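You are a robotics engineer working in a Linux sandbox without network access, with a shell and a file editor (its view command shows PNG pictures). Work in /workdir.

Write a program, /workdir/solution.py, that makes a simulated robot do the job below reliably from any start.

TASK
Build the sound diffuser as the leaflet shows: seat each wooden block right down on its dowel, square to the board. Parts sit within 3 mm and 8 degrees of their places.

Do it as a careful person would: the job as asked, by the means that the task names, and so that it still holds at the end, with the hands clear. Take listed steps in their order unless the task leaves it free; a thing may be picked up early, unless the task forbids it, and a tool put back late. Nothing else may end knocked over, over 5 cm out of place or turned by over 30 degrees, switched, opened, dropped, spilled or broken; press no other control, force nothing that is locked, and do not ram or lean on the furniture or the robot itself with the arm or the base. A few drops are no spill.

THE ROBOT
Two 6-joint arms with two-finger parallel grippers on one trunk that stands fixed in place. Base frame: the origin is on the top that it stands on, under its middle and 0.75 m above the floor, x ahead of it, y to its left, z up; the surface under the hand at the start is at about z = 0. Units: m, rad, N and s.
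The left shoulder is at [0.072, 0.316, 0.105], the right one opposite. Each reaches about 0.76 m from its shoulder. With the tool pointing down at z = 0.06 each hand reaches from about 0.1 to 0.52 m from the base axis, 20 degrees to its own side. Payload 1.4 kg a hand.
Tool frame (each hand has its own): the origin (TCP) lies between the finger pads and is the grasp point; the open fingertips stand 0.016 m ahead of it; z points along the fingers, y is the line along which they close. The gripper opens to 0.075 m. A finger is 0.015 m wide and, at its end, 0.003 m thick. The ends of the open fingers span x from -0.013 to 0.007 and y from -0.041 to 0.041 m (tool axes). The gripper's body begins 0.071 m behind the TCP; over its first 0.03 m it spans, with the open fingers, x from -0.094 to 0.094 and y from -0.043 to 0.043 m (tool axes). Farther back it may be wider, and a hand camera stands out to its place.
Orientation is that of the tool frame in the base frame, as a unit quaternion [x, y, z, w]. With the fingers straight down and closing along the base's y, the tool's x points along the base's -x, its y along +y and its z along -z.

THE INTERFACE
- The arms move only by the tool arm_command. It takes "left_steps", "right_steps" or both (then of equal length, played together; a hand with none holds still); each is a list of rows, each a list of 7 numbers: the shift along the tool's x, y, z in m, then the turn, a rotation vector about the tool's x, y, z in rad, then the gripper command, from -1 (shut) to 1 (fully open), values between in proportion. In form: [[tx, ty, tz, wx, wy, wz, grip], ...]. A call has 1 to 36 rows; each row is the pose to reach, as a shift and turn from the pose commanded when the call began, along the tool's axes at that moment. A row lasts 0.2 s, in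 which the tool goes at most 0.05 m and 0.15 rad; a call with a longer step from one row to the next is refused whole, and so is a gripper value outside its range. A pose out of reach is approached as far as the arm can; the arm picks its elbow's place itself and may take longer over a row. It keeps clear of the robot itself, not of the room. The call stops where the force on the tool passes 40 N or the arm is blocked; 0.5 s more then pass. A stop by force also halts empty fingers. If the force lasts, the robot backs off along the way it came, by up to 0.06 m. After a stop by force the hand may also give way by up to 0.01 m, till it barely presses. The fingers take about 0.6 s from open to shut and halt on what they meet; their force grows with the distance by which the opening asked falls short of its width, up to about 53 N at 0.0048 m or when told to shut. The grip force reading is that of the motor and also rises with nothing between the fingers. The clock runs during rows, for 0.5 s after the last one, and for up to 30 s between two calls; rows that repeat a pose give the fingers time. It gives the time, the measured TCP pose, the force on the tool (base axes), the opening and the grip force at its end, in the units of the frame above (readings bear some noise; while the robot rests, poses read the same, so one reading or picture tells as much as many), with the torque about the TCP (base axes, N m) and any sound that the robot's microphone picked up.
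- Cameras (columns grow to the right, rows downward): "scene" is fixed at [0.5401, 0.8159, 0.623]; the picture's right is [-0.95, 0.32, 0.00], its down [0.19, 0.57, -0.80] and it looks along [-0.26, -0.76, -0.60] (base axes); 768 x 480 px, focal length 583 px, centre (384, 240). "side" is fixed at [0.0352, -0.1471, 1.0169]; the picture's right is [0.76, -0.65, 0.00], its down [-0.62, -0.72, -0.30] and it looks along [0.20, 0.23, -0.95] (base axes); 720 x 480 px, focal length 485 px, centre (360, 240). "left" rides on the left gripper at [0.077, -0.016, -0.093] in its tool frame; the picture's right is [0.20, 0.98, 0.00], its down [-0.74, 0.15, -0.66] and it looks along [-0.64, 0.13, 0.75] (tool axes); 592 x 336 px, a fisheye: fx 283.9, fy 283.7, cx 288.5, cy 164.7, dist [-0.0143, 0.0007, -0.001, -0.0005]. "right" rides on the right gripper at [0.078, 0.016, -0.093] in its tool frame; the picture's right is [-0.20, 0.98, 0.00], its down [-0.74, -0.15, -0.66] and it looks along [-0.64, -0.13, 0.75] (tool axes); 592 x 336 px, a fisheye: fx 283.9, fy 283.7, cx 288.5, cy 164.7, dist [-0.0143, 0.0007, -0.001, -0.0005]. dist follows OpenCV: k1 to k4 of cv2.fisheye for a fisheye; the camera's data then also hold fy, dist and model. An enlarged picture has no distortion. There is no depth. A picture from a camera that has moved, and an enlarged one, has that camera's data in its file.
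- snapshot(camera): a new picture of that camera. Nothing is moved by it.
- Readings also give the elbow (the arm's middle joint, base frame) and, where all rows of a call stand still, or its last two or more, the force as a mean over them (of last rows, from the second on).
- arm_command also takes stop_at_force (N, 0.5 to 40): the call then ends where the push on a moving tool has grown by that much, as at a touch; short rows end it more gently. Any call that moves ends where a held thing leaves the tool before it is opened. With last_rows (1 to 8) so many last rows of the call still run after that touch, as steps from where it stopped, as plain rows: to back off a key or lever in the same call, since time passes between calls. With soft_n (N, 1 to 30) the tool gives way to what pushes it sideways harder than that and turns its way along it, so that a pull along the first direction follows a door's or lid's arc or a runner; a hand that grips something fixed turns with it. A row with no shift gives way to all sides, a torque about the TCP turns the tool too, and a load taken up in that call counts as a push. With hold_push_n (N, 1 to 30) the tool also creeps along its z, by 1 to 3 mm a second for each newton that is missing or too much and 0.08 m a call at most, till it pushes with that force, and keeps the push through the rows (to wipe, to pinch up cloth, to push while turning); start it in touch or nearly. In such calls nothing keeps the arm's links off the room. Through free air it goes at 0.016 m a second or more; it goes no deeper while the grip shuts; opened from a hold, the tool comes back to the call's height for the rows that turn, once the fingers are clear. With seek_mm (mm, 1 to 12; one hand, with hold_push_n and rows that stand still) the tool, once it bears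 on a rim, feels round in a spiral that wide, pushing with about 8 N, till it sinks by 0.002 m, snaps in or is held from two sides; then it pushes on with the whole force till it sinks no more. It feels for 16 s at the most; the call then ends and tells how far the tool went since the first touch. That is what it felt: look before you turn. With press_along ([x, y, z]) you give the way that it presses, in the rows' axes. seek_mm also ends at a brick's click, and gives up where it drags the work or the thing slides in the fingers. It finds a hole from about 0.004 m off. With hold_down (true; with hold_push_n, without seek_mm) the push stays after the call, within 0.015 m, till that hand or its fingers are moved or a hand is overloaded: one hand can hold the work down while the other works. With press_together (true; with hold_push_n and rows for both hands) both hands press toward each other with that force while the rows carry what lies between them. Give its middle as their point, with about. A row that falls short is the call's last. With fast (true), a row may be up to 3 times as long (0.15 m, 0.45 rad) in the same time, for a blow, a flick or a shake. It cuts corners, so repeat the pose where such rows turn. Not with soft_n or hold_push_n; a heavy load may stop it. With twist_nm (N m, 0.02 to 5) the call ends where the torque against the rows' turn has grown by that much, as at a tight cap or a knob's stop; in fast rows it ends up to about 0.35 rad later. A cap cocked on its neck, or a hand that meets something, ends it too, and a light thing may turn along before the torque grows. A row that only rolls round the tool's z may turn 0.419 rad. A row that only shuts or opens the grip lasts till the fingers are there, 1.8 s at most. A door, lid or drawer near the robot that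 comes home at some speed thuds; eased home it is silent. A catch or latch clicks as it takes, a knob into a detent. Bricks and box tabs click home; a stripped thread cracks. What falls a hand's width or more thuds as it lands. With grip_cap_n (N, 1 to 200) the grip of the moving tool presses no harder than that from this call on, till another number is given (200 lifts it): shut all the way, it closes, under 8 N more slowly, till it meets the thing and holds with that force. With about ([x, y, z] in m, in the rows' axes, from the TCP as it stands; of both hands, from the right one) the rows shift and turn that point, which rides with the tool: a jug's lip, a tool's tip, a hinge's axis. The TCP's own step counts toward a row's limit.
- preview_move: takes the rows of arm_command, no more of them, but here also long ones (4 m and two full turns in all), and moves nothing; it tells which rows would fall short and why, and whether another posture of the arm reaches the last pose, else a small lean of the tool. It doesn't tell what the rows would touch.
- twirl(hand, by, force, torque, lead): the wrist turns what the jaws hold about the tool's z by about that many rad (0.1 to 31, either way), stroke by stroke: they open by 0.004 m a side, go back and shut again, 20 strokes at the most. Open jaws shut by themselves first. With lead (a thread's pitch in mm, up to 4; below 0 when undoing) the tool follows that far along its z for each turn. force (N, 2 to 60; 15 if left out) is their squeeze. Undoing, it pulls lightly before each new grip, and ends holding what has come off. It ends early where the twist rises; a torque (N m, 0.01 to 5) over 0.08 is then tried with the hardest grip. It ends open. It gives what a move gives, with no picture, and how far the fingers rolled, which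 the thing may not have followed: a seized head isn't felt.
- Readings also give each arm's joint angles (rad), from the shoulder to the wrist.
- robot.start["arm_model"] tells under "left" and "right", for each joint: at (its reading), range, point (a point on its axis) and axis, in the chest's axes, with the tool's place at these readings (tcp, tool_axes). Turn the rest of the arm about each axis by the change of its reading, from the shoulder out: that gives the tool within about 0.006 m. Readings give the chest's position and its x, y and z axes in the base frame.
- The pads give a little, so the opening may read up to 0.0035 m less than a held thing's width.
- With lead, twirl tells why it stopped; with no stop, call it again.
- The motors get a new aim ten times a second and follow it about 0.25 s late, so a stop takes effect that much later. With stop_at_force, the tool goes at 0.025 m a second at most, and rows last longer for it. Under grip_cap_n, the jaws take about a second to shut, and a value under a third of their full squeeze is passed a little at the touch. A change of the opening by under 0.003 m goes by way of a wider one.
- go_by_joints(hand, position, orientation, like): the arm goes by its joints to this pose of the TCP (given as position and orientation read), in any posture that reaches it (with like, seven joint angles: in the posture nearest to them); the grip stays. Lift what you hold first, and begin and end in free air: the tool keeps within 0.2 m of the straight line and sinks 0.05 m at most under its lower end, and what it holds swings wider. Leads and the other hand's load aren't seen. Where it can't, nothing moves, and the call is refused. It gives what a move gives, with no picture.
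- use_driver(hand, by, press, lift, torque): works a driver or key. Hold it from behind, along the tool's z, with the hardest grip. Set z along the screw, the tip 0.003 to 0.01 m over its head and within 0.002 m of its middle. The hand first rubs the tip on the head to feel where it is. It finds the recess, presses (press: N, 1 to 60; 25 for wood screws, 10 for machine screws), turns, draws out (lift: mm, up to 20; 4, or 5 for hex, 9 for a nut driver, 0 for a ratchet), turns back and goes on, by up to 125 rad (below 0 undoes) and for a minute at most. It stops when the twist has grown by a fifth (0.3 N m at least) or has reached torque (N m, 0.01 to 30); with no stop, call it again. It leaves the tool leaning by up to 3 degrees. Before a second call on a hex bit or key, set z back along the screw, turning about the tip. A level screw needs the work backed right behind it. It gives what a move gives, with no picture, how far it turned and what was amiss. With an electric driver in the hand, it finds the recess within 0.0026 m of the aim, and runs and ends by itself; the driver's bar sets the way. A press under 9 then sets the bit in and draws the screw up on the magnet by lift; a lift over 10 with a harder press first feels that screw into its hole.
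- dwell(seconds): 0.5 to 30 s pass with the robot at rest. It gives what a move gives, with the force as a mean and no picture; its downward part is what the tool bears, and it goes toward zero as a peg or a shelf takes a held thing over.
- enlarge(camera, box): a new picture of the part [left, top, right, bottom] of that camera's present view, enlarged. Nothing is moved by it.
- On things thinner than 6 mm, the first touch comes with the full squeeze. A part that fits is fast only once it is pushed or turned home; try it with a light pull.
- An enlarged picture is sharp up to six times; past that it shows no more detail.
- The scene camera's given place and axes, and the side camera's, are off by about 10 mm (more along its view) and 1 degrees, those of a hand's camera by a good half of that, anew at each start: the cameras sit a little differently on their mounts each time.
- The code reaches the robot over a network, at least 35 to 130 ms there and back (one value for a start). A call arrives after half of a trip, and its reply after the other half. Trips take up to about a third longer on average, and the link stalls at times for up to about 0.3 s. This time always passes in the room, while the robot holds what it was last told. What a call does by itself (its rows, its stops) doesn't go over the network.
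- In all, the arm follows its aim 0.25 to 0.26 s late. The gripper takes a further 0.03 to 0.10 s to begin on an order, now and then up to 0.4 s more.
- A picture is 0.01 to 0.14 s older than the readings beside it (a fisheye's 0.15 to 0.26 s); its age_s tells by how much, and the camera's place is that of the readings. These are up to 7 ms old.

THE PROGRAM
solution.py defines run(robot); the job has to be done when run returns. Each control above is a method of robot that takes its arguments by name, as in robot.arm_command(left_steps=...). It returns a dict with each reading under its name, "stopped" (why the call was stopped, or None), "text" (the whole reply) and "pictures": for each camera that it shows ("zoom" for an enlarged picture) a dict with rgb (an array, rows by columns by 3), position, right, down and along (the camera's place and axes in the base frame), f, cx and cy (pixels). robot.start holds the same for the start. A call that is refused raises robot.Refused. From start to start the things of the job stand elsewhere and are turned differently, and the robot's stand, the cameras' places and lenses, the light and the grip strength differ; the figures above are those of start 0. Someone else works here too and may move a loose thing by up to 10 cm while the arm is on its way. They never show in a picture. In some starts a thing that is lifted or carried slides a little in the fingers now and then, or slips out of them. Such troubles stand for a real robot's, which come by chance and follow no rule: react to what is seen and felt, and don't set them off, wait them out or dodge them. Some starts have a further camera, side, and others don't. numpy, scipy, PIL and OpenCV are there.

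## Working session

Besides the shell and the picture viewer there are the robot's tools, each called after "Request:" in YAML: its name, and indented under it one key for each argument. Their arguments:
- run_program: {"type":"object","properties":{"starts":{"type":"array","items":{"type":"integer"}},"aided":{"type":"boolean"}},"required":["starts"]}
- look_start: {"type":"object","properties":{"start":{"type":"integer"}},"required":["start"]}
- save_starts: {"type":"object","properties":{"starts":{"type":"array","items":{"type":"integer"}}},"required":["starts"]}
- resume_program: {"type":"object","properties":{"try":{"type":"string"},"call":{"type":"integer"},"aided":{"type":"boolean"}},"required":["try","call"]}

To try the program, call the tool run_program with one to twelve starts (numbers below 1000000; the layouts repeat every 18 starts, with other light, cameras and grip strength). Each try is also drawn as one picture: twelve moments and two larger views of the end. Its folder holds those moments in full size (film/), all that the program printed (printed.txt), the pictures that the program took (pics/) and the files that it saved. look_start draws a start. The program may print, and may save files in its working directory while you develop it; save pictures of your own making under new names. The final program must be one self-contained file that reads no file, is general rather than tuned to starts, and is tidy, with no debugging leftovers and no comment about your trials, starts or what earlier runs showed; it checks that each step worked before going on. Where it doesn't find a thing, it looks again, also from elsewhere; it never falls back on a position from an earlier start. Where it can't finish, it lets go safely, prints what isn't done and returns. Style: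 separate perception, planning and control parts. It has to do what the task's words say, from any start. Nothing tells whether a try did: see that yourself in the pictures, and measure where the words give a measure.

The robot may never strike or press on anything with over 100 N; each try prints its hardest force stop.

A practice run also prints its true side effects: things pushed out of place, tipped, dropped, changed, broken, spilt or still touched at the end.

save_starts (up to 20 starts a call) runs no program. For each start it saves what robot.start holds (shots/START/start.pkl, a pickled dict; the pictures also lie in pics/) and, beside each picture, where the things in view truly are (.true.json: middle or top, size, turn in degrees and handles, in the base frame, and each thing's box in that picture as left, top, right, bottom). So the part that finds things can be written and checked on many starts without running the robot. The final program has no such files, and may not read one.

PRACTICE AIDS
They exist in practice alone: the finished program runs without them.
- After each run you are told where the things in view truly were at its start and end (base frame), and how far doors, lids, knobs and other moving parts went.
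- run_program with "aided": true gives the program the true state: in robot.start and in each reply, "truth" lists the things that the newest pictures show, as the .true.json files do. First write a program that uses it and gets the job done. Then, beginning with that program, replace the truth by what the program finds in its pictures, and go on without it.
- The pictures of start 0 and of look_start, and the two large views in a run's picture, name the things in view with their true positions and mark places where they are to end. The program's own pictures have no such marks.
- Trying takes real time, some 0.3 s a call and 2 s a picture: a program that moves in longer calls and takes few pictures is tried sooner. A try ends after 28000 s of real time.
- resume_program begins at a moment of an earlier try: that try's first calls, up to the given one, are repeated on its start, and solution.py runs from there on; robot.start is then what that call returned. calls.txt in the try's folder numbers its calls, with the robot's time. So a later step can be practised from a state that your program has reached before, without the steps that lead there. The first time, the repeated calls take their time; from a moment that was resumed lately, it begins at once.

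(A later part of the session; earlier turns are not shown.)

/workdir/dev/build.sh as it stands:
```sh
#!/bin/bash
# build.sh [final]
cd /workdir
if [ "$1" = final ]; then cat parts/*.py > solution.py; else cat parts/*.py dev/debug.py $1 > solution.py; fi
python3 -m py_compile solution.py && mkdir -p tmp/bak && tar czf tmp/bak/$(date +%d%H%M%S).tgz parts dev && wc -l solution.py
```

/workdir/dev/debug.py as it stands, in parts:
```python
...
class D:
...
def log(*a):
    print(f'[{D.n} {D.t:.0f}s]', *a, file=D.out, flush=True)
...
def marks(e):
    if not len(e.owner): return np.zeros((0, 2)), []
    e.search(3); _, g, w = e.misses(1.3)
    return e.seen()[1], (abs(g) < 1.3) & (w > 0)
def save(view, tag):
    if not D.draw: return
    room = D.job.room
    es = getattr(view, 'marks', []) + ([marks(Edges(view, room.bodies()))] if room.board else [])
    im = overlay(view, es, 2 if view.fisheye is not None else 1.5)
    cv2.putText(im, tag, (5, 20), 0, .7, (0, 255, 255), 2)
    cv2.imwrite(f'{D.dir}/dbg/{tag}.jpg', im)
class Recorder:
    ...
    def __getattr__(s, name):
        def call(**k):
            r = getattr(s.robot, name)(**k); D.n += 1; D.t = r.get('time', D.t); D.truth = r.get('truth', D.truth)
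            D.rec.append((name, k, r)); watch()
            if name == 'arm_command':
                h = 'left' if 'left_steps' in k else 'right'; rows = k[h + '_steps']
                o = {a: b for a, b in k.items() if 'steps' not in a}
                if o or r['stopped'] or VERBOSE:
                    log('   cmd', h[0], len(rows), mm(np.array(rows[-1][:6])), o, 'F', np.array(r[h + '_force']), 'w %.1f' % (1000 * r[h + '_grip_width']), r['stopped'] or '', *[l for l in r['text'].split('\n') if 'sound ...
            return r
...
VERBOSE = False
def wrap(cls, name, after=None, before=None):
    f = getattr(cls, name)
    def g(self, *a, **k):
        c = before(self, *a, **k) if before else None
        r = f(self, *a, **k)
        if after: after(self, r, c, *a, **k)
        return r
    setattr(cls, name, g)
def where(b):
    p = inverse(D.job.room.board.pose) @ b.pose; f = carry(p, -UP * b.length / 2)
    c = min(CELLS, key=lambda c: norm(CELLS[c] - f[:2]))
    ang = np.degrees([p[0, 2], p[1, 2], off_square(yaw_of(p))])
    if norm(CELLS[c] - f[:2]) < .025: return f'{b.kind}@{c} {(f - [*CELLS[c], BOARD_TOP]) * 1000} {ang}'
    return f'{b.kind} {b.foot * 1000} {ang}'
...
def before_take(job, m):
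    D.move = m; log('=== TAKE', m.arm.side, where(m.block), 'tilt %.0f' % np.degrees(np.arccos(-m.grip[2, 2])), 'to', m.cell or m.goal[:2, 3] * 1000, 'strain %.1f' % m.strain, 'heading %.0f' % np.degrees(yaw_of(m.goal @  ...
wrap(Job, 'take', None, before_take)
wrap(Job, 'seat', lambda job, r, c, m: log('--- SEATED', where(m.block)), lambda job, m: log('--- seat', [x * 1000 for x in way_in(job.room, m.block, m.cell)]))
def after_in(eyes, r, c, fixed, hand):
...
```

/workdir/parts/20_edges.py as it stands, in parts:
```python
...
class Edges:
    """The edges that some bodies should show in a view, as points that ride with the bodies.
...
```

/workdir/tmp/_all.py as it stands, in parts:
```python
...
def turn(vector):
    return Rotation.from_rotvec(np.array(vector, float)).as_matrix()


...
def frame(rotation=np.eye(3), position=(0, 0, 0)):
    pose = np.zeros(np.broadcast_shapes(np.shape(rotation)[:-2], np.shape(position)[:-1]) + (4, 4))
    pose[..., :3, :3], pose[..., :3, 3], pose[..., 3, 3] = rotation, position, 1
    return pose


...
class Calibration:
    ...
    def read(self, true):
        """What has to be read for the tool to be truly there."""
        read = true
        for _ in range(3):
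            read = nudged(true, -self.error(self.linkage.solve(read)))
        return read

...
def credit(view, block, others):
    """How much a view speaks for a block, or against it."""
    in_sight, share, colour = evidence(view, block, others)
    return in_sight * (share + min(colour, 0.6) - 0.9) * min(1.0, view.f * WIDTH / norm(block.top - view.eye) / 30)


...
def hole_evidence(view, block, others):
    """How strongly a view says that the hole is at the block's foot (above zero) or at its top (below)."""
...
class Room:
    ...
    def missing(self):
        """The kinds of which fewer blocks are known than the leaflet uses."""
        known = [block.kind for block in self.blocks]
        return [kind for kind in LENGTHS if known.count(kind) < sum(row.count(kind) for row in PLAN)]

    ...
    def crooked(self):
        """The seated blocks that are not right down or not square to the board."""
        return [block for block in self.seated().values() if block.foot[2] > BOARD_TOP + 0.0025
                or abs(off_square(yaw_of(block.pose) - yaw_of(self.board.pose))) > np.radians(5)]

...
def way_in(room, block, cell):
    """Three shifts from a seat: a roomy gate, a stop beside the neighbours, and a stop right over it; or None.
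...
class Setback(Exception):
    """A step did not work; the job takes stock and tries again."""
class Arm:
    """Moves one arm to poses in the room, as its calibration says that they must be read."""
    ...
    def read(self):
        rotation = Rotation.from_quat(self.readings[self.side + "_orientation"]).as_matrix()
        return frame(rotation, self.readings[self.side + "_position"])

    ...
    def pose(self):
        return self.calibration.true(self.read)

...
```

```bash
        for block, cell in sorted(pairs, key=lambda pair: (moves[pair].strain > DETOUR, pair[1][0])):
            options = [moves[block, cell]]
            if options[0].strain > DETOUR:
                options += self.relays(block, taking, {arm: seating[arm, cell] for arm in self.arms})
            if easiest(options):
                return easiest(options)
        return None

    def spots(self, block, near, count, room=0.045):
        """Places on the table with so much room round them, a spread of those nearest to a point."""
        places = table_grid(0.02, (0.10, 0.46, -0.45, 0.55)).reshape(-1, 3) + UP * 0.015
        boxes = self.room.boxes(block)
        gaps = np.min([box_distance(*box, places) for box in boxes] + [self.room.clutter.distance(places)], axis=0)
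        worth = 3 * np.minimum(gaps, room + 0.035) - np.linalg.norm(places[:, :2] - near, axis=1)
        worth[gaps < room] = -np.inf
        found = []
        while len(found) < count and np.isfinite(worth.max()):
            found.append(places[worth.argmax(), :2])
            worth[np.linalg.norm(places[:, :2] - found[-1], axis=1) < 0.05] = -np.inf
        return found

    def standing_poses(self, block, near, count, yaws=(0, np.pi / 4)):
        return [upright([*spot, block.length / 2], yaw) for spot in self.spots(block, near, count) for yaw in yaws]

    def resting_poses(self, block, near):
        """Free poses for the block on the table, standing and lying, turned every way."""
        yaws = np.arange(12) * np.pi / 6
        lying = [upright([*spot, WIDTH / 2], yaw) @ frame(turn([0, np.pi / 2, 0]))
                 for spot in self.spots(block, near, 6, norm(block.half[1:]) + 0.017) for yaw in yaws]
        return np.array(self.standing_poses(block, near, 8, yaws) + lying).reshape(-1, 4, 4)

    def righting(self, block):
        """A move that stands a fallen block on the table, or lays it so that a hand then can; or None."""
        grips, rests = grips_on(block), self.resting_poses(block, (MIDDLE + block.pose[:2, 3]) / 2)
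        standing = rests[:, 2, 2] > 0.5
        if not standing.any():
            return None
        setting = {arm: np.array([self.handling(arm, rests @ grip, block) for grip in grips[:, 0]]) for arm in self.arms}
        onward = np.min([strain + strain[:, standing].min(1, keepdims=True) for strain in setting.values()], axis=(0, 1))
        onward = np.where(standing, 0, onward + 2.0)
        moves = []
        for arm in self.arms:
            taking = self.taking(arm, block, block.pose)
            total = taking.min(1, keepdims=True) + setting[arm] + onward
            attitude, rest = np.unravel_index(total.argmin(), total.shape)
            quarter = taking[attitude].argmin()
            moves.append(Move(total.min(), arm, block, grips[attitude, quarter], rests[rest] @ QUARTERS[-quarter]))
        return easiest(moves)

    def setting_down(self, arm):
        """A move that puts the held block on the table as it is gripped, standing if it can be; or None."""
        rests = self.resting_poses(arm.held, (arm.pose[:2, 3] + arm.linkage.base) / 2 + [0.05, 0])
        if not len(rests):
            return None
        goals = (rests[:, None] @ QUARTERS).reshape(-1, 4, 4)
        strains = self.handling(arm, goals @ arm.grip) + DETOUR * (goals[:, 2, 2] < 0.5)
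        strains += np.linalg.norm(goals[:, :2, 3] - arm.pose[:2, 3], axis=1)
        return easiest([Move(strains.min(), arm, arm.held, arm.grip, goals[strains.argmin()])])

    def relays(self, block, taking, seating):
        """Moves to spots on the table from which a hand can then seat the block."""
        moves = []
        for spot in self.standing_poses(block, MIDDLE, 8):
            there = {arm: self.taking(arm, block, spot) for arm in self.arms}
            onward = min((there[arm].min(1) + seating[arm].min(1)).min() for arm in self.arms)
            for arm in self.arms:
                moves.append(self.join(arm, block, taking[arm, block], there[arm], spot))
                moves[-1].strain += onward + 2.0
        return moves

    def making_room(self, blocks):
        """A move that takes a standing block out of the way of one that cannot be gripped; or None."""
        moves = []
        for block, other in itertools.product(blocks, self.room.loose()):
            if (other is block or not other.stands or norm(other.pose[:2, 3] - block.pose[:2, 3]) > 0.18
                    or not self.can_take(block, other)):
                continue
            for arm in self.arms:
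                taking = self.taking(arm, other, other.pose)
                moves += [self.join(arm, other, taking, self.taking(arm, other, spot), spot)
                          for spot in self.standing_poses(other, arm.linkage.base + [0.25, 0], 12)
                          if np.isfinite(taking.min()) and norm(spot[:2, 3] - block.pose[:2, 3]) > 0.16]
        return easiest(moves)
E
cat > tmp/e2.py <<'E'
import sys; sys.path.insert(0,'/workdir/tmp')
from sub import sub
sub('35_room.py','''if block.cell is None and kind in (None, block.kind)]''','''if block.cell is None and not block.lost and kind in (None, block.kind)]''')
sub('50_control.py','''        self.held = self.grip = self.first_grip = None
''','''        self.held = self.grip = self.first_grip = None
        self.mishaps = []  # poses of the tool that were aimed at when something went wrong
''')
sub('50_control.py','''        Fingers(self.opening).mask_in(view, self.mount, 0.0015)
        return view

    def balls(self):
        """Balls in the room that cover the whole arm as it stands."""
        joints = self.linkage.forward(self.angles)[1]
        gripper = gripper_balls(self.opening, SIDES[self.side])
        gripper[:, :3] = carry(self.pose, gripper[:, :3])
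        foot = np.array([[*self.linkage.base, 0.03]])
        links = zip((foot, joints[:, 1], joints[:, 2]), (joints[:, 1], joints[:, 2], joints[:, 3]), (2, 6, 6))
        return np.vstack([gripper] + [balls_along(*link, 0.05)[0] for link in links])
''','''        Fingers(self.opening).mask_in(view, self.mount, 0.0015)
        return view

    def link_balls(self, count):
        """Balls in the room that cover so many of the links: turret, upper arm and forearm."""
        joints = self.linkage.forward(self.angles)[1]
        foot = np.array([[*self.linkage.base, 0.03]])
        links = zip((foot, joints[:, 1], joints[:, 2]), (joints[:, 1], joints[:, 2], joints[:, 3]), (2, 6, 6)[:count])
        return np.vstack([balls_along(*link, 0.05)[0] for link in links])

    def balls(self):
        """Balls in the room that cover the whole arm as it stands."""
        gripper = gripper_balls(self.opening, SIDES[self.side])
        gripper[:, :3] = carry(self.pose, gripper[:, :3])
        return np.vstack([gripper, self.link_balls(3)])

    def rows(self, start, poses):
        steps = inverse(start) @ poses
        grip = np.full(len(steps), 2 * self.asked_opening / FULL_OPENING - 1)
        return {self.side + "_steps": np.column_stack([steps[:, :3, 3], turn_of(steps), grip]).tolist()}

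    def can_follow(self, postures):
        """Whether the robot itself finds nothing against a way through these postures."""
        lengths = np.r_[0, np.cumsum(np.linalg.norm(np.diff(postures, axis=0), axis=1))]
        along = np.linspace(0, lengths[-1], 31)[1:]
        poses = self.linkage.forward(np.column_stack([np.interp(along, lengths, joint) for joint in postures.T]))[0]
        try:
            return "fall short" not in self.robot.preview_move(**self.rows(self.read, poses))["text"]
        except self.robot.Refused:
            return True
''')
sub('50_control.py','''            steps = inverse(self.aim) @ some
            grip = np.full(len(steps), 2 * self.asked_opening / FULL_OPENING - 1)
            rows = np.column_stack([steps[:, :3, 3], turn_of(steps), grip]).tolist()
            try:
                reply = self.robot.arm_command(**{self.side + "_steps": rows}, **options)
''','''            try:
                reply = self.robot.arm_command(**self.rows(self.aim, some), **options)
''')
sub('60_job.py','''        view.mask_balls(arm.other.balls(), 0.015)
        return view
''','''        view.mask_balls(arm.other.balls(), 0.015)
        view.mask_balls(arm.link_balls(2), -0.005)
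        return view
''')
sub('60_job.py','''view.mask(view.local(carry(block.pose, box_corners(block.half))), 4)''','''view.mask([view.local(carry(block.pose, box_corners(block.half)))], 4)''')
sub('60_job.py','''        """Check the blocks round some points with the fixed cameras."""
        for name in self.corrections:
            view = self.fixed_view(name, points)
            if view is not None:
                classify(view, self.tones[name])
                self.room.locate(view, doubt(0.002, 0.15), reaches=(5, 2.5))
                self.room.review(view)
''','''        """Check the blocks round some points with the fixed cameras. Gives the views."""
        views = []
        for name in self.corrections:
            view = self.fixed_view(name, points)
            if view is not None:
                classify(view, self.tones[name])
                self.room.locate(view, doubt(0.002, 0.15), reaches=(5, 2.5))
                self.room.review(view)
                views.append(view)
        return views
''')
sub('60_job.py','''        for name, view in fixed_views:
            if name in self.corrections:
                self.corrections[name] = view.pose @ inverse(view.given)
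''','''        for name, view in fixed_views:
            if name not in self.corrections:
                align(view, self.room.bodies(), 0.05)
                if self.room.locate(view, doubt(0.015, 1.5), view.given) is None:
                    continue
            self.corrections[name] = view.pose @ inverse(view.given)
''')
s=open('parts/60_job.py').read()
a=s.index('class Job:')
s=s[:a]+'''class Job:
    MOST_ROUNDS = 50
    TABLE = table_grid(0.04, (0.06, 0.58, -0.42, 0.56)).reshape(-1, 3) + UP * 0.03

    def __init__(self, robot):
        readings = dict(robot.start)
        self.arms = [Arm(robot, side, readings) for side in SIDES]
        self.arms[0].other, self.arms[1].other = self.arms[::-1]
        self.room = Room()
        self.eyes = Eyes(robot, self.room, self.arms)
        self.chooser = Chooser(self.room, self.arms)
        self.sweeps, self.redone = 0, []

    # ---- Getting about

    def space(self, arm):
        return Space(self.room, arm, max(arm.opening, arm.asked_opening), arm.held, arm.grip, (), arm.other.balls())

    def go(self, arm, posture):
        for route in itertools.islice(self.space(arm).routes(arm.angles, posture), 4):
            if arm.can_follow(route):
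                return arm.follow(route)
        raise Setback(f"there is no free way for the {arm.side} arm")

    def go_to(self, arm, tool):
        self.go(arm, arm.linkage.solve(arm.calibration.read(tool)))

    def park(self, arm):
        heading = 0.9 * SIDES[arm.side]
        place = arm.linkage.base + 0.2 * np.array([np.cos(heading), np.sin(heading)])
        rest = arm.linkage.solve(pointing([*place, 0.25], heading, 0.6))
        if norm(arm.angles - rest) > 0.1:
            self.go(arm, rest)

    def tour(self, arm, postures):
        """Visit postures in turn, pausing at each; one that cannot be got to is left out."""
        self.park(arm.other)
        arm.asked_opening = OPEN
        for posture in postures:
            try:
                self.go(arm, posture)
            except Setback as setback:
                print(setback)
            else:
                yield posture

    # ---- Looking round

    def survey(self):
        """Find where the hands' cameras sit, the board and the blocks, from further places if need be."""
        for arm in self.arms:
            arm.asked_opening = OPEN
            outward = unit(np.r_[arm.read[:2, 3] - arm.linkage.base, 0])
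            arm.slide(nudged(arm.pose, np.r_[UP * 0.07, np.cross(outward, UP) * 0.45]), pace=0.02)
            self.park(arm)
        parts = self.TABLE, self.TABLE[self.TABLE[:, 1] > -0.08], self.TABLE[self.TABLE[:, 1] < 0.22]
        fixed_views = [(name, self.eyes.fixed_view(name, part)) for name in self.eyes.fixed for part in parts]
        taken = {arm: [] for arm in self.arms}
        for done in (0, 5, 10):
            for arm in self.arms:
                points = self.TABLE[self.TABLE[:, 1] * SIDES[arm.side] > -0.25]
                postures = viewpoints(self.room, arm, points, done + 5)[done:]
                for _ in self.tour(arm, sorted(postures, key=lambda angles: angles[5])):
                    taken[arm].append((arm.read, self.eyes.hand_view(arm).picture))
                self.park(arm)
            mounts = [find_mount([picture for _, picture in taken[arm]], arm.mount, arm.opening) for arm in self.arms]
            if all(mount is not None for mount in mounts):
                for arm, mount in zip(self.arms, mounts):
                    arm.mount = mount
                hand_views = [(arm, read, arm.view_of(picture)) for arm in self.arms for read, picture in taken[arm]]
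                if self.eyes.take_in([entry for entry in fixed_views if entry[1] is not None], hand_views):
                    return
        raise Setback("the pictures do not show the board and the fingers")

    def search(self, points, found, count, done=0):
        """Look at some points, with the fixed cameras and then with each hand from so many places that
        it has not `done` before, till `found` says so."""
        views = self.eyes.glance(points)
        for arm in sorted(self.arms, key=lambda arm: norm(arm.linkage.base - points[:, :2].mean(0))):
            if found():
                return
            for _ in self.tour(arm, viewpoints(self.room, arm, points, done + count)[done:]):
                views.append(self.eyes.look(arm))
                if found():
                    return
            self.room.seek_fallen([view for view in views if view is not None], points)

    def find_lost(self):
        """Search round where each lost block was. One that is not near there counts as missing."""
        for block in self.room.lost():
            for reach, done in ((0.12, 0), (0.2, 2)):
                if block.lost:
                    points = table_grid(reach / 3, (-reach, 1.1 * reach) * 2).reshape(-1, 3) + [*block.pose[:2, 3], 0.02]
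                    self.search(points, lambda: not block.lost, 3, done)
            if block.lost and block.cell is None:
                self.room.blocks.remove(block)
            block.lost = False

    def sweep(self):
        """Search the whole table for the missing blocks, each time from other places."""
        self.sweeps += 1
        self.search(self.TABLE, lambda: not self.room.missing(), 4, 4 * self.sweeps)

    def inspect(self):
        """Measure the seated blocks anew, from above."""
        tops = np.array([block.top for block in self.room.seated().values()])
        for block in self.room.seated().values():
            block.doubt = doubt([0.0005, 0.0005, 0.001], [0.3, 0.3, 3])
        arm = min(self.arms, key=lambda arm: norm(arm.linkage.base - tops[:, :2].mean(0)))
        for _ in self.tour(arm, viewpoints(self.room, arm, tops, 2)):
            self.eyes.look(arm)

    # ---- Taking and setting down

    def take(self, move):
        """Grip and lift a block. False if it is no longer as it was."""
        arm, block = move.arm, move.block
        planned = block.pose
        self.park(arm.other)
        arm.asked_opening = OPEN
        self.go_to(arm, backed(planned @ move.grip, HOVER))
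        for distance in (0.55 * HOVER, 0.0, None):
            block.loosen(0.003, 4)
            self.eyes.look(arm)
            twist = twist_between(planned, block.pose)
            if block.lost or norm(twist[:3]) > 0.012 or norm(twist[3:]) > 0.15:
                return False
            if distance is not None and arm.slide(backed(block.pose @ move.grip, distance), stop_at_force=15):
                raise Setback(f"the {arm.side} hand met something beside the {block.kind} block")
        arm.settle(block.pose @ move.grip, 0.0012)
        arm.set_opening(0.0)
        if not arm.grips:
            raise Setback(f"the {arm.side} hand did not get the {block.kind} block")
        self.room.blocks.remove(block)
        arm.held, arm.grip = block, inverse(block.pose) @ arm.pose
        arm.first_grip = arm.grip = shifted(arm.grip, -arm.grip[:3, 1] * (arm.grip[:3, 1] @ arm.grip[:3, 3]))
        self.eyes.look(arm)
        arm.first_grip = arm.grip
        self.lift(arm)
        return True

    def lift(self, arm):
        """Raise the held block straight up, to where it has room on all sides if that can be had."""
        tools = shifted(arm.pose, np.outer(np.arange(LIFT, 0.14, 0.01), UP))
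        space = self.space(arm)
        angles = space.postures(tools)
        gaps = np.where(arm.linkage.slack(angles) > 0.02, space.clearances(angles)[0], -1)
        arm.slide(tools[np.minimum(gaps, 0.008).argmax()], pace=0.008)

    def line_up(self, arm, pose):
        """Bring the held block's foot to where it is in this pose, until a picture shows it there."""
        foot = -UP * arm.held.length / 2
        for _ in range(3):
            arm.settle(pose @ arm.grip, 0.0007, carry(inverse(arm.grip), foot))
            self.eyes.look(arm)
            if arm.miss(pose @ arm.grip, carry(inverse(arm.grip), foot)) < 0.0009:
                return

    def lower(self, arm, pose, pace):
        """Lower the held block to a pose, or till it meets something. Gives how far above it that leaves it."""
        arm.slide(pose @ arm.grip, pace, stop_at_force=15)
        return (arm.pose @ inverse(arm.grip))[2, 3] - pose[2, 3]

    def seat(self, move):
        arm, goal = move.arm, move.goal
        shifts = way_in(self.room, move.block, move.cell)
        if shifts is None:
            raise Setback(f"something is in the way of the {move.block.kind} block")
        gate, beside, over = shifts
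        self.go_to(arm, shifted(goal, gate) @ arm.grip)
        self.eyes.look(arm)
        arm.settle(shifted(goal, gate) @ arm.grip, 0.003)
        if self.lower(arm, shifted(goal, beside), 0.005) > 0.006:
            raise Setback(f"the {move.block.kind} block met something on its way in")
        for trial in (0, 0), (0, 0), (1, 0), (-1, 0), (0, 1), (0, -1):
            aside = 0.0015 * np.array([*trial, 0])
            self.line_up(arm, shifted(goal, over + aside))
            if over[2] > DOWEL_CLEAR + 0.001:
                if self.lower(arm, shifted(goal, UP * DOWEL_CLEAR + aside), 0.004) > over[2] - DOWEL_CLEAR - 0.008:
                    continue
                over = UP * DOWEL_CLEAR
                self.line_up(arm, shifted(goal, over + aside))
            left = self.lower(arm, shifted(goal, aside - UP * 0.004), 0.002) - 0.004
            if 0.0015 < left < 0.011:
                left = self.lower(arm, shifted(goal, -UP * 0.005), 0.002) - 0.005
            if left < 0.0015:
                return self.let_go(arm, move.cell)
        raise Setback(f"the {move.block.kind} block does not go onto its dowel")

    def put_down(self, move):
        arm, goal = move.arm, move.goal
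        self.go_to(arm, shifted(goal, UP * LIFT) @ arm.grip)
        self.eyes.look(arm)
        arm.slide(shifted(goal, UP * 0.005) @ arm.grip)
        arm.settle(shifted(goal, UP * 0.004) @ arm.grip, 0.0015)
        if self.lower(arm, shifted(goal, -UP * 0.002), 0.002) > 0.008:
            raise Setback(f"the {move.block.kind} block met something over the table")
        self.let_go(arm)

    def let_go(self, arm, cell=None):
        """Open the fingers, back away and look at how the block was left."""
        arm.relax()
        block = arm.held
        block.pose, block.cell = arm.pose @ inverse(arm.grip), cell
        if cell is None:
            block.pose = block.at_rest
            block.loosen(0.005, 6)
        else:
            square = yaw_of(block.pose) - yaw_of(self.room.board.pose)
            block.pose = self.room.board.seat(cell, block.length) @ upright(np.zeros(3), square)
            block.doubt = doubt([0.0005, 0.0005, 0.001], [0.3, 0.3, 2])
        arm.held = None
        self.room.blocks.append(block)
        arm.set_opening(AJAR)
        arm.slide(backed(arm.pose, 0.7 * HOVER))
        self.eyes.look(arm)

    def carry_out(self, move):
        aim = move.block.pose @ move.grip
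        try:
            if self.take(move):
                aim = move.goal @ move.grip
                (self.put_down if move.cell is None else self.seat)(move)
        except Setback:
            if move.arm.held is None or move.arm.grips:
                move.arm.mishaps.append(aim)
            raise

    def free_hand(self, arm):
        """Get a hand empty and clear of things."""
        block = arm.held
        if block is not None and arm.grips:
            self.lift(arm)
            self.eyes.look(arm)
            move = self.chooser.setting_down(arm)
            if move is None:
                raise Setback(f"there is no room to put the {block.kind} block down")
            arm.mishaps.append(move.goal @ move.grip)
            self.put_down(move)
            arm.mishaps.pop()
            return
        if block is not None:
            block.pose = upright([*(arm.pose @ inverse(arm.grip))[:2, 3], block.length / 2])
            block.lost, block.way_up, arm.held = True, 0.0, None
            self.room.blocks.append(block)
        if arm.asked_opening < AJAR:
            arm.set_opening(AJAR)
        if self.space(arm).clearances(arm.angles[None])[0][0] < 0.012:
            arm.slide(backed(arm.pose, 0.7 * HOVER))

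    # ---- The whole

    def take_stock(self):
        """Empty the hands, find what is lost, and count a crooked block as loose if it can be done again."""
        for arm in self.arms:
            self.free_hand(arm)
        self.find_lost()
        if self.room.missing() and not self.sweeps:
            self.sweep()
        for block in self.room.crooked():
            if self.redone.count(block.cell) < 2 and self.chooser.can_take(block):
                self.redone.append(block.cell)
                block.cell = None

    def build(self):
        inspected = False
        for _ in range(self.MOST_ROUNDS):
            try:
                self.take_stock()
                kind = next((kind for kind in LENGTHS if self.room.open_cells(kind)), None)
                move = kind and self.chooser.next_move(kind)
                if move:
                    inspected = False
                    self.carry_out(move)
                elif kind is None and not inspected:
                    inspected = True
                    self.inspect()
                elif kind in self.room.missing() and self.sweeps < 4:
                    self.sweep()
                else:
                    return
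            except Setback as setback:
                print(setback)

    def finish(self):
        """Leave the hands empty and clear, and tell what is not done."""
        for step, arm in itertools.product((self.free_hand, self.free_hand, self.park), self.arms):
            try:
                step(arm)
            except Setback as setback:
                print(setback)
        faults = [f"no {kind} block in row {i + 1}, column {j + 1}" for kind in LENGTHS for i, j in self.room.open_cells(kind)]
        faults += [f"the {block.kind} block in row {block.cell[0] + 1}, column {block.cell[1] + 1} sits crooked"
                   for block in self.room.crooked()]
        print("Not done: " + "; ".join(faults) + "." if faults else "All thirteen blocks are seated.")


def run(robot):
    job = Job(robot)
    try:
        job.survey()
        job.build()
    except Setback as setback:
        print(setback)
    job.finish()
'''
open('parts/60_job.py','w').write(s)
E
python3 tmp/e2.py
sed -i 's/q=sp.route(a.angles,a.linkage.solve(tool))/q=next(sp.routes(a.angles,a.linkage.solve(tool)),None)/; s/{np.degrees(TILTS\[m.key\[2\]\]):.0f}/{np.degrees(np.arccos(-m.grip[2,2]))*np.sign(-m.grip[2,0]):.0f}/' tmp/plan.py
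(python3 tmp/plan.py 0 1 2 3 4 5 6 7 8 > tmp/p1.txt 2>&1 &) ; python3 tmp/plan.py 9 10 11 12 13 14 15 16 17; sleep 10; cat tmp/p1.txt
```

```text
9 13 4s gap 10 l18:0.1/22 l26:0.6/22 l18:0.1/11 l18:0.0/12 l18:0.0/11 r18:0.0/11 l18:0.0/13 l18:0.0/13 l18:0.0/12 l18:0.0/12 l26:0.8/13 r34:0.9/11 l18:0.0/12 171
10 13 4s gap 10 l18:0.1/11 r18:0.1/11 l0:1.1/11 l18:0.0/12 l18:0.0/23 r18:0.0/13 l18:0.0/12 l18:0.0/13 l18:0.0/13 r18:0.0/12 l26:0.1/13 r26:0.5/11 l18:0.0/12 171
11 13 5s gap 11 r47:2.3/12 r18:0.1/22 l18:0.1/11 l18:0.0/22 l0:0.8/13 r18:0.0/12 l18:0.0/13 l18:0.0/13 l18:0.0/23 r18:0.0/13 l26:0.1/12 r26:0.5/12 l18:0.0/12 171
12 13 5s gap 12 l0:1.0/12 r18:0.1/12 l18:0.1/11 l18:0.0/12 l18:0.0/23 r18:0.0/12 l18:0.0/13 l18:0.0/13 r18:0.0/11 l18:0.0/13 l34:0.5/13 r26:0.5/12 l18:0.0/12 172
13 13 5s gap 9 l18:0.1/12 r18:0.1/12 r10:0.6/22 l18:0.0/12 l18:0.0/13 r18:0.0/12 l18:0.0/12 l18:0.0/13 r18:0.0/11 l18:0.0/13 l26:0.1/12 r18:0.3/11 l18:0.1/13 172
14 13 4s gap 10 l26:0.2/12 r34:0.7/12 l18:0.1/12 l18:0.0/12 l18:0.0/33 r18:0.0/11 l18:0.0/12 l26:0.4/13 r18:0.0/11 l18:0.0/13 l26:0.1/12 r26:0.5/11 l18:0.0/12 171
15 13 5s gap 11 r18:0.1/13 r18:0.1/22 l18:0.1/13 r18:0.0/12 l18:0.0/13 r18:0.0/13 r26:0.1/11 r10:0.1/12 r18:0.0/23 r18:0.0/12 r41:1.2/13 r18:0.3/21 l34:1.2/12 171
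16 13 5s gap 12 r26:0.2/12 r18:0.1/23 l10:0.2/13 l26:0.1/13 l18:0.0/23 r18:0.0/12 l18:0.0/13 l18:0.0/13 l18:0.0/12 l18:0.0/13 l26:0.1/13 r26:0.5/12 l18:0.0/12 171
17 13 4s gap 10 l26:0.4/13 r18:0.1/12 r26:0.6/22 r26:0.1/22 r18:0.0/12 l18:0.0/13 l18:0.1/12 r18:0.0/13 r18:0.0/12 l10:0.1/13 l41:1.1/12 r18:0.3/11 l26:0.1/12 170
0 13 4s gap 9 l-10:3.2/12 l18:0.1/23 l18:0.1/12 l18:0.0/12 l18:0.0/23 r18:0.0/12 l18:0.1/12 l10:0.3/12 l18:0.0/11 l18:0.0/23 l26:0.1/12 l18:0.3/22 l18:0.0/23 171
1 13 4s gap 11 l18:0.1/13 r18:0.1/12 r10:0.2/11 l26:0.1/13 r18:0.0/12 r18:0.0/11 l18:0.1/12 r18:0.0/12 r18:0.0/11 l18:0.0/12 l41:1.1/12 r18:0.3/12 l26:0.1/12 171
2 13 4s gap 9 r18:0.1/12 r18:0.1/11 r18:0.1/11 r26:0.1/11 l18:0.0/13 r18:0.0/12 l18:0.1/12 r18:0.0/13 r18:0.0/11 l18:0.0/12 l41:1.1/22 r18:0.3/11 l26:0.1/12 170
3 13 4s gap 12 l18:0.1/12 r18:0.1/11 r47:2.1/22 l18:0.1/12 l18:0.0/23 r18:0.0/12 l18:0.0/13 l18:0.0/13 r18:0.0/11 l18:0.0/13 l26:0.1/12 r26:0.5/11 l18:0.0/12 170
4 13 6s gap 12 l18:0.1/32 l10:0.1/11 l18R:0.0/22 l0:0.6/11 l18:0.0/12 l18:0.0/22 r18:0.0/12 l18:0.0/13 l18:0.0/13 l18:0.0/13 r18:0.0/12 l26:0.1/12 r26:0.5/11 l18:0.0/12 171
5 13 5s gap 12 l18:0.1/11 r18:0.1/12 l-20:3.8/12 l18:0.0/12 l26:0.1/23 r18:0.0/12 l18:0.0/13 l18:0.0/13 l18:0.0/13 r18:0.0/13 l26:0.1/12 r26:0.5/12 l18:0.0/12 170
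6 13 5s gap 12 l10:0.1/13 r18:0.1/11 l18:0.1/11 l18:0.0/12 l18:0.0/13 r18:0.0/12 l18:0.0/13 l18:0.0/13 l18:0.0/13 r18:0.0/12 l26:0.1/12 r26:0.5/11 l18:0.0/12 170
7 13 5s gap 11 l18:0.1/12 l10:0.1/23 l18:0.1/32 l18:0.0/12 l18:0.0/22 l18:0.0/11 l18:0.1/13 l18:0.0/12 l18:0.0/23 l18:0.0/23 l26:0.1/13 l18:0.3/23 l18:0.0/13 171
8 13 4s gap 11 l18:0.1/11 l18:0.1/12 l0:1.0/21 l26:0.5/12 l18:0.0/23 r18:0.0/11 l18:0.0/12 l18:0.0/15 r26:0.1/11 l18:0.0/13 l18:0.0/12 r34:0.9/11 l18:0.0/12 170
```

```bash
cd /workdir && python3 - <<'E'
s=open('dev/debug.py').read()
s=s.replace("""'to', m.cell or m.goal[:2, 3] * 1000,""","""'' if m.block.stands else 'FALLEN z %s goal z %s' % (m.block.pose[:3, 2].round(2).tolist(), m.goal[:3, 2].round(2).tolist()), 'to', m.cell or m.goal[:2, 3] * 1000,""")
s=s.replace("[x * 1000 for x in way_in(job.room, m.block, m.cell)]","[x * 1000 for x in way_in(job.room, m.block, m.cell) or []]")
s=s.replace("""                if o or r['stopped'] or VERBOSE:""","""                if r['stopped'] or VERBOSE:""")
s=s.replace("""            if name == 'arm_command':""","""            if name == 'preview_move' and 'short' in r['text']: log('   preview', r['text'][:260])
            if name == 'arm_command':""")
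s+='''
D.fallen = []
def slim(v):
    return dict(picture=v.picture, pose=v.pose, masked=np.packbits(v.masked), tone=v.tone)
_classify = classify
def classify(view, table):
    view.tone = table; _classify(view, table)
_find_fallen = find_fallen
def find_fallen(views, kind, known, area):
    t = time.process_time(); b = _find_fallen(views, kind, known, area)
    log('find_fallen', kind, len(views), 'views', '%.0fs' % (time.process_time() - t), b and (b.pose[:3, 3] * 1000, b.pose[:3, 2].round(2).tolist(), 'rests', b.rests, [round(credit(v, b, known), 2) for v in views], [round(float(hole_evidence(v, b, known)), 2) for v in views]))
    pickle.dump(dict(views=[slim(v) for v in views], kind=kind, board=known[0].pose, blocks=[(k.kind, k.pose) for k in known[1:]], area=area, found=b and b.pose, truth=[x for x in D.truth or [] if x['name'].startswith(kind + ' w')]), open(f'{D.dir}/fallen{D.n:03d}.pkl', 'wb'))
    for i, v in enumerate(views):
        v.marks = [marks(Edges(v, [b], known))] if b else []
        save(v, f'f{D.n:03d}_{i}')
    return b
wrap(Job, 'inspect', lambda job, r, c: [log('INSPECTED', where(b)) for b in job.room.blocks if b in job.room.crooked()])
wrap(Job, 'sweep', None, lambda job: log('SWEEP', job.room.missing()))
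wrap(Room, 'check_way_up', lambda room, r, c, v, b: log('   way up', b.kind, '%.2f' % b.way_up, 'FLIPPED' * bool(c[:3, 2] @ b.pose[:3, 2] < 0)) if np.isfinite(b.way_up) else None, lambda room, v, b: b.pose)
'''
open('dev/debug.py','w').write(s)
open('tmp/drops.py','w').write('''
_follow = Arm.follow
D.chance = None; D.drops = 0; D.since = 0
def follow(arm, postures):
    if D.chance is None: D.chance = np.random.default_rng(int(abs(D.start['right_force'][0] * 10) + D.start['pictures']['scene']['rgb'].sum()))
    if arm.held is not None and D.move.cell is not None:
        D.since += 1
        if D.since >= 3 and D.drops < 5:
            D.since = 0; D.drops += 1
            _play = arm.play
            def play(poses, **o):
                del arm.play
                k = int(len(poses) * D.chance.uniform(.2, 1.0)); held = arm.held
                arm.play(poses[:max(k - 3, 1)])
                tilt = D.chance.uniform(-.3, .3); last = poses[max(k - 4, 0):k]
                last = np.array([p @ frame(turn([0, tilt * (i + 1) / len(last), 0])) for i, p in enumerate(last)])
                if held.length > .04 and arm.pose[2, 3] - held.length < .05 or arm.pose[2, 3] < .08: last = poses[max(k - 4, 0):k]
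                rows = arm.rows(arm.read, last); r = rows[arm.side + '_steps']
                r[-1][6] = r[max(len(r) - 2, 0)][6] = .35; r += [r[-1][:6] + [.35]] * 2 + [r[-1][:6] + [-1]] * 4
                arm.readings.update(arm.robot.arm_command(**rows, fast=True))
                log('@@@ DROPPED', held.kind, 'from', arm.pose[:3, 3] * 1000, 'tilt %.0f' % np.degrees(tilt))
                raise Setback('injected drop')
            arm.play = play
    _follow(arm, postures)
Arm.follow = follow
''')
E
dev/build.sh tmp/drops.py
```

```text
2318 solution.py
```

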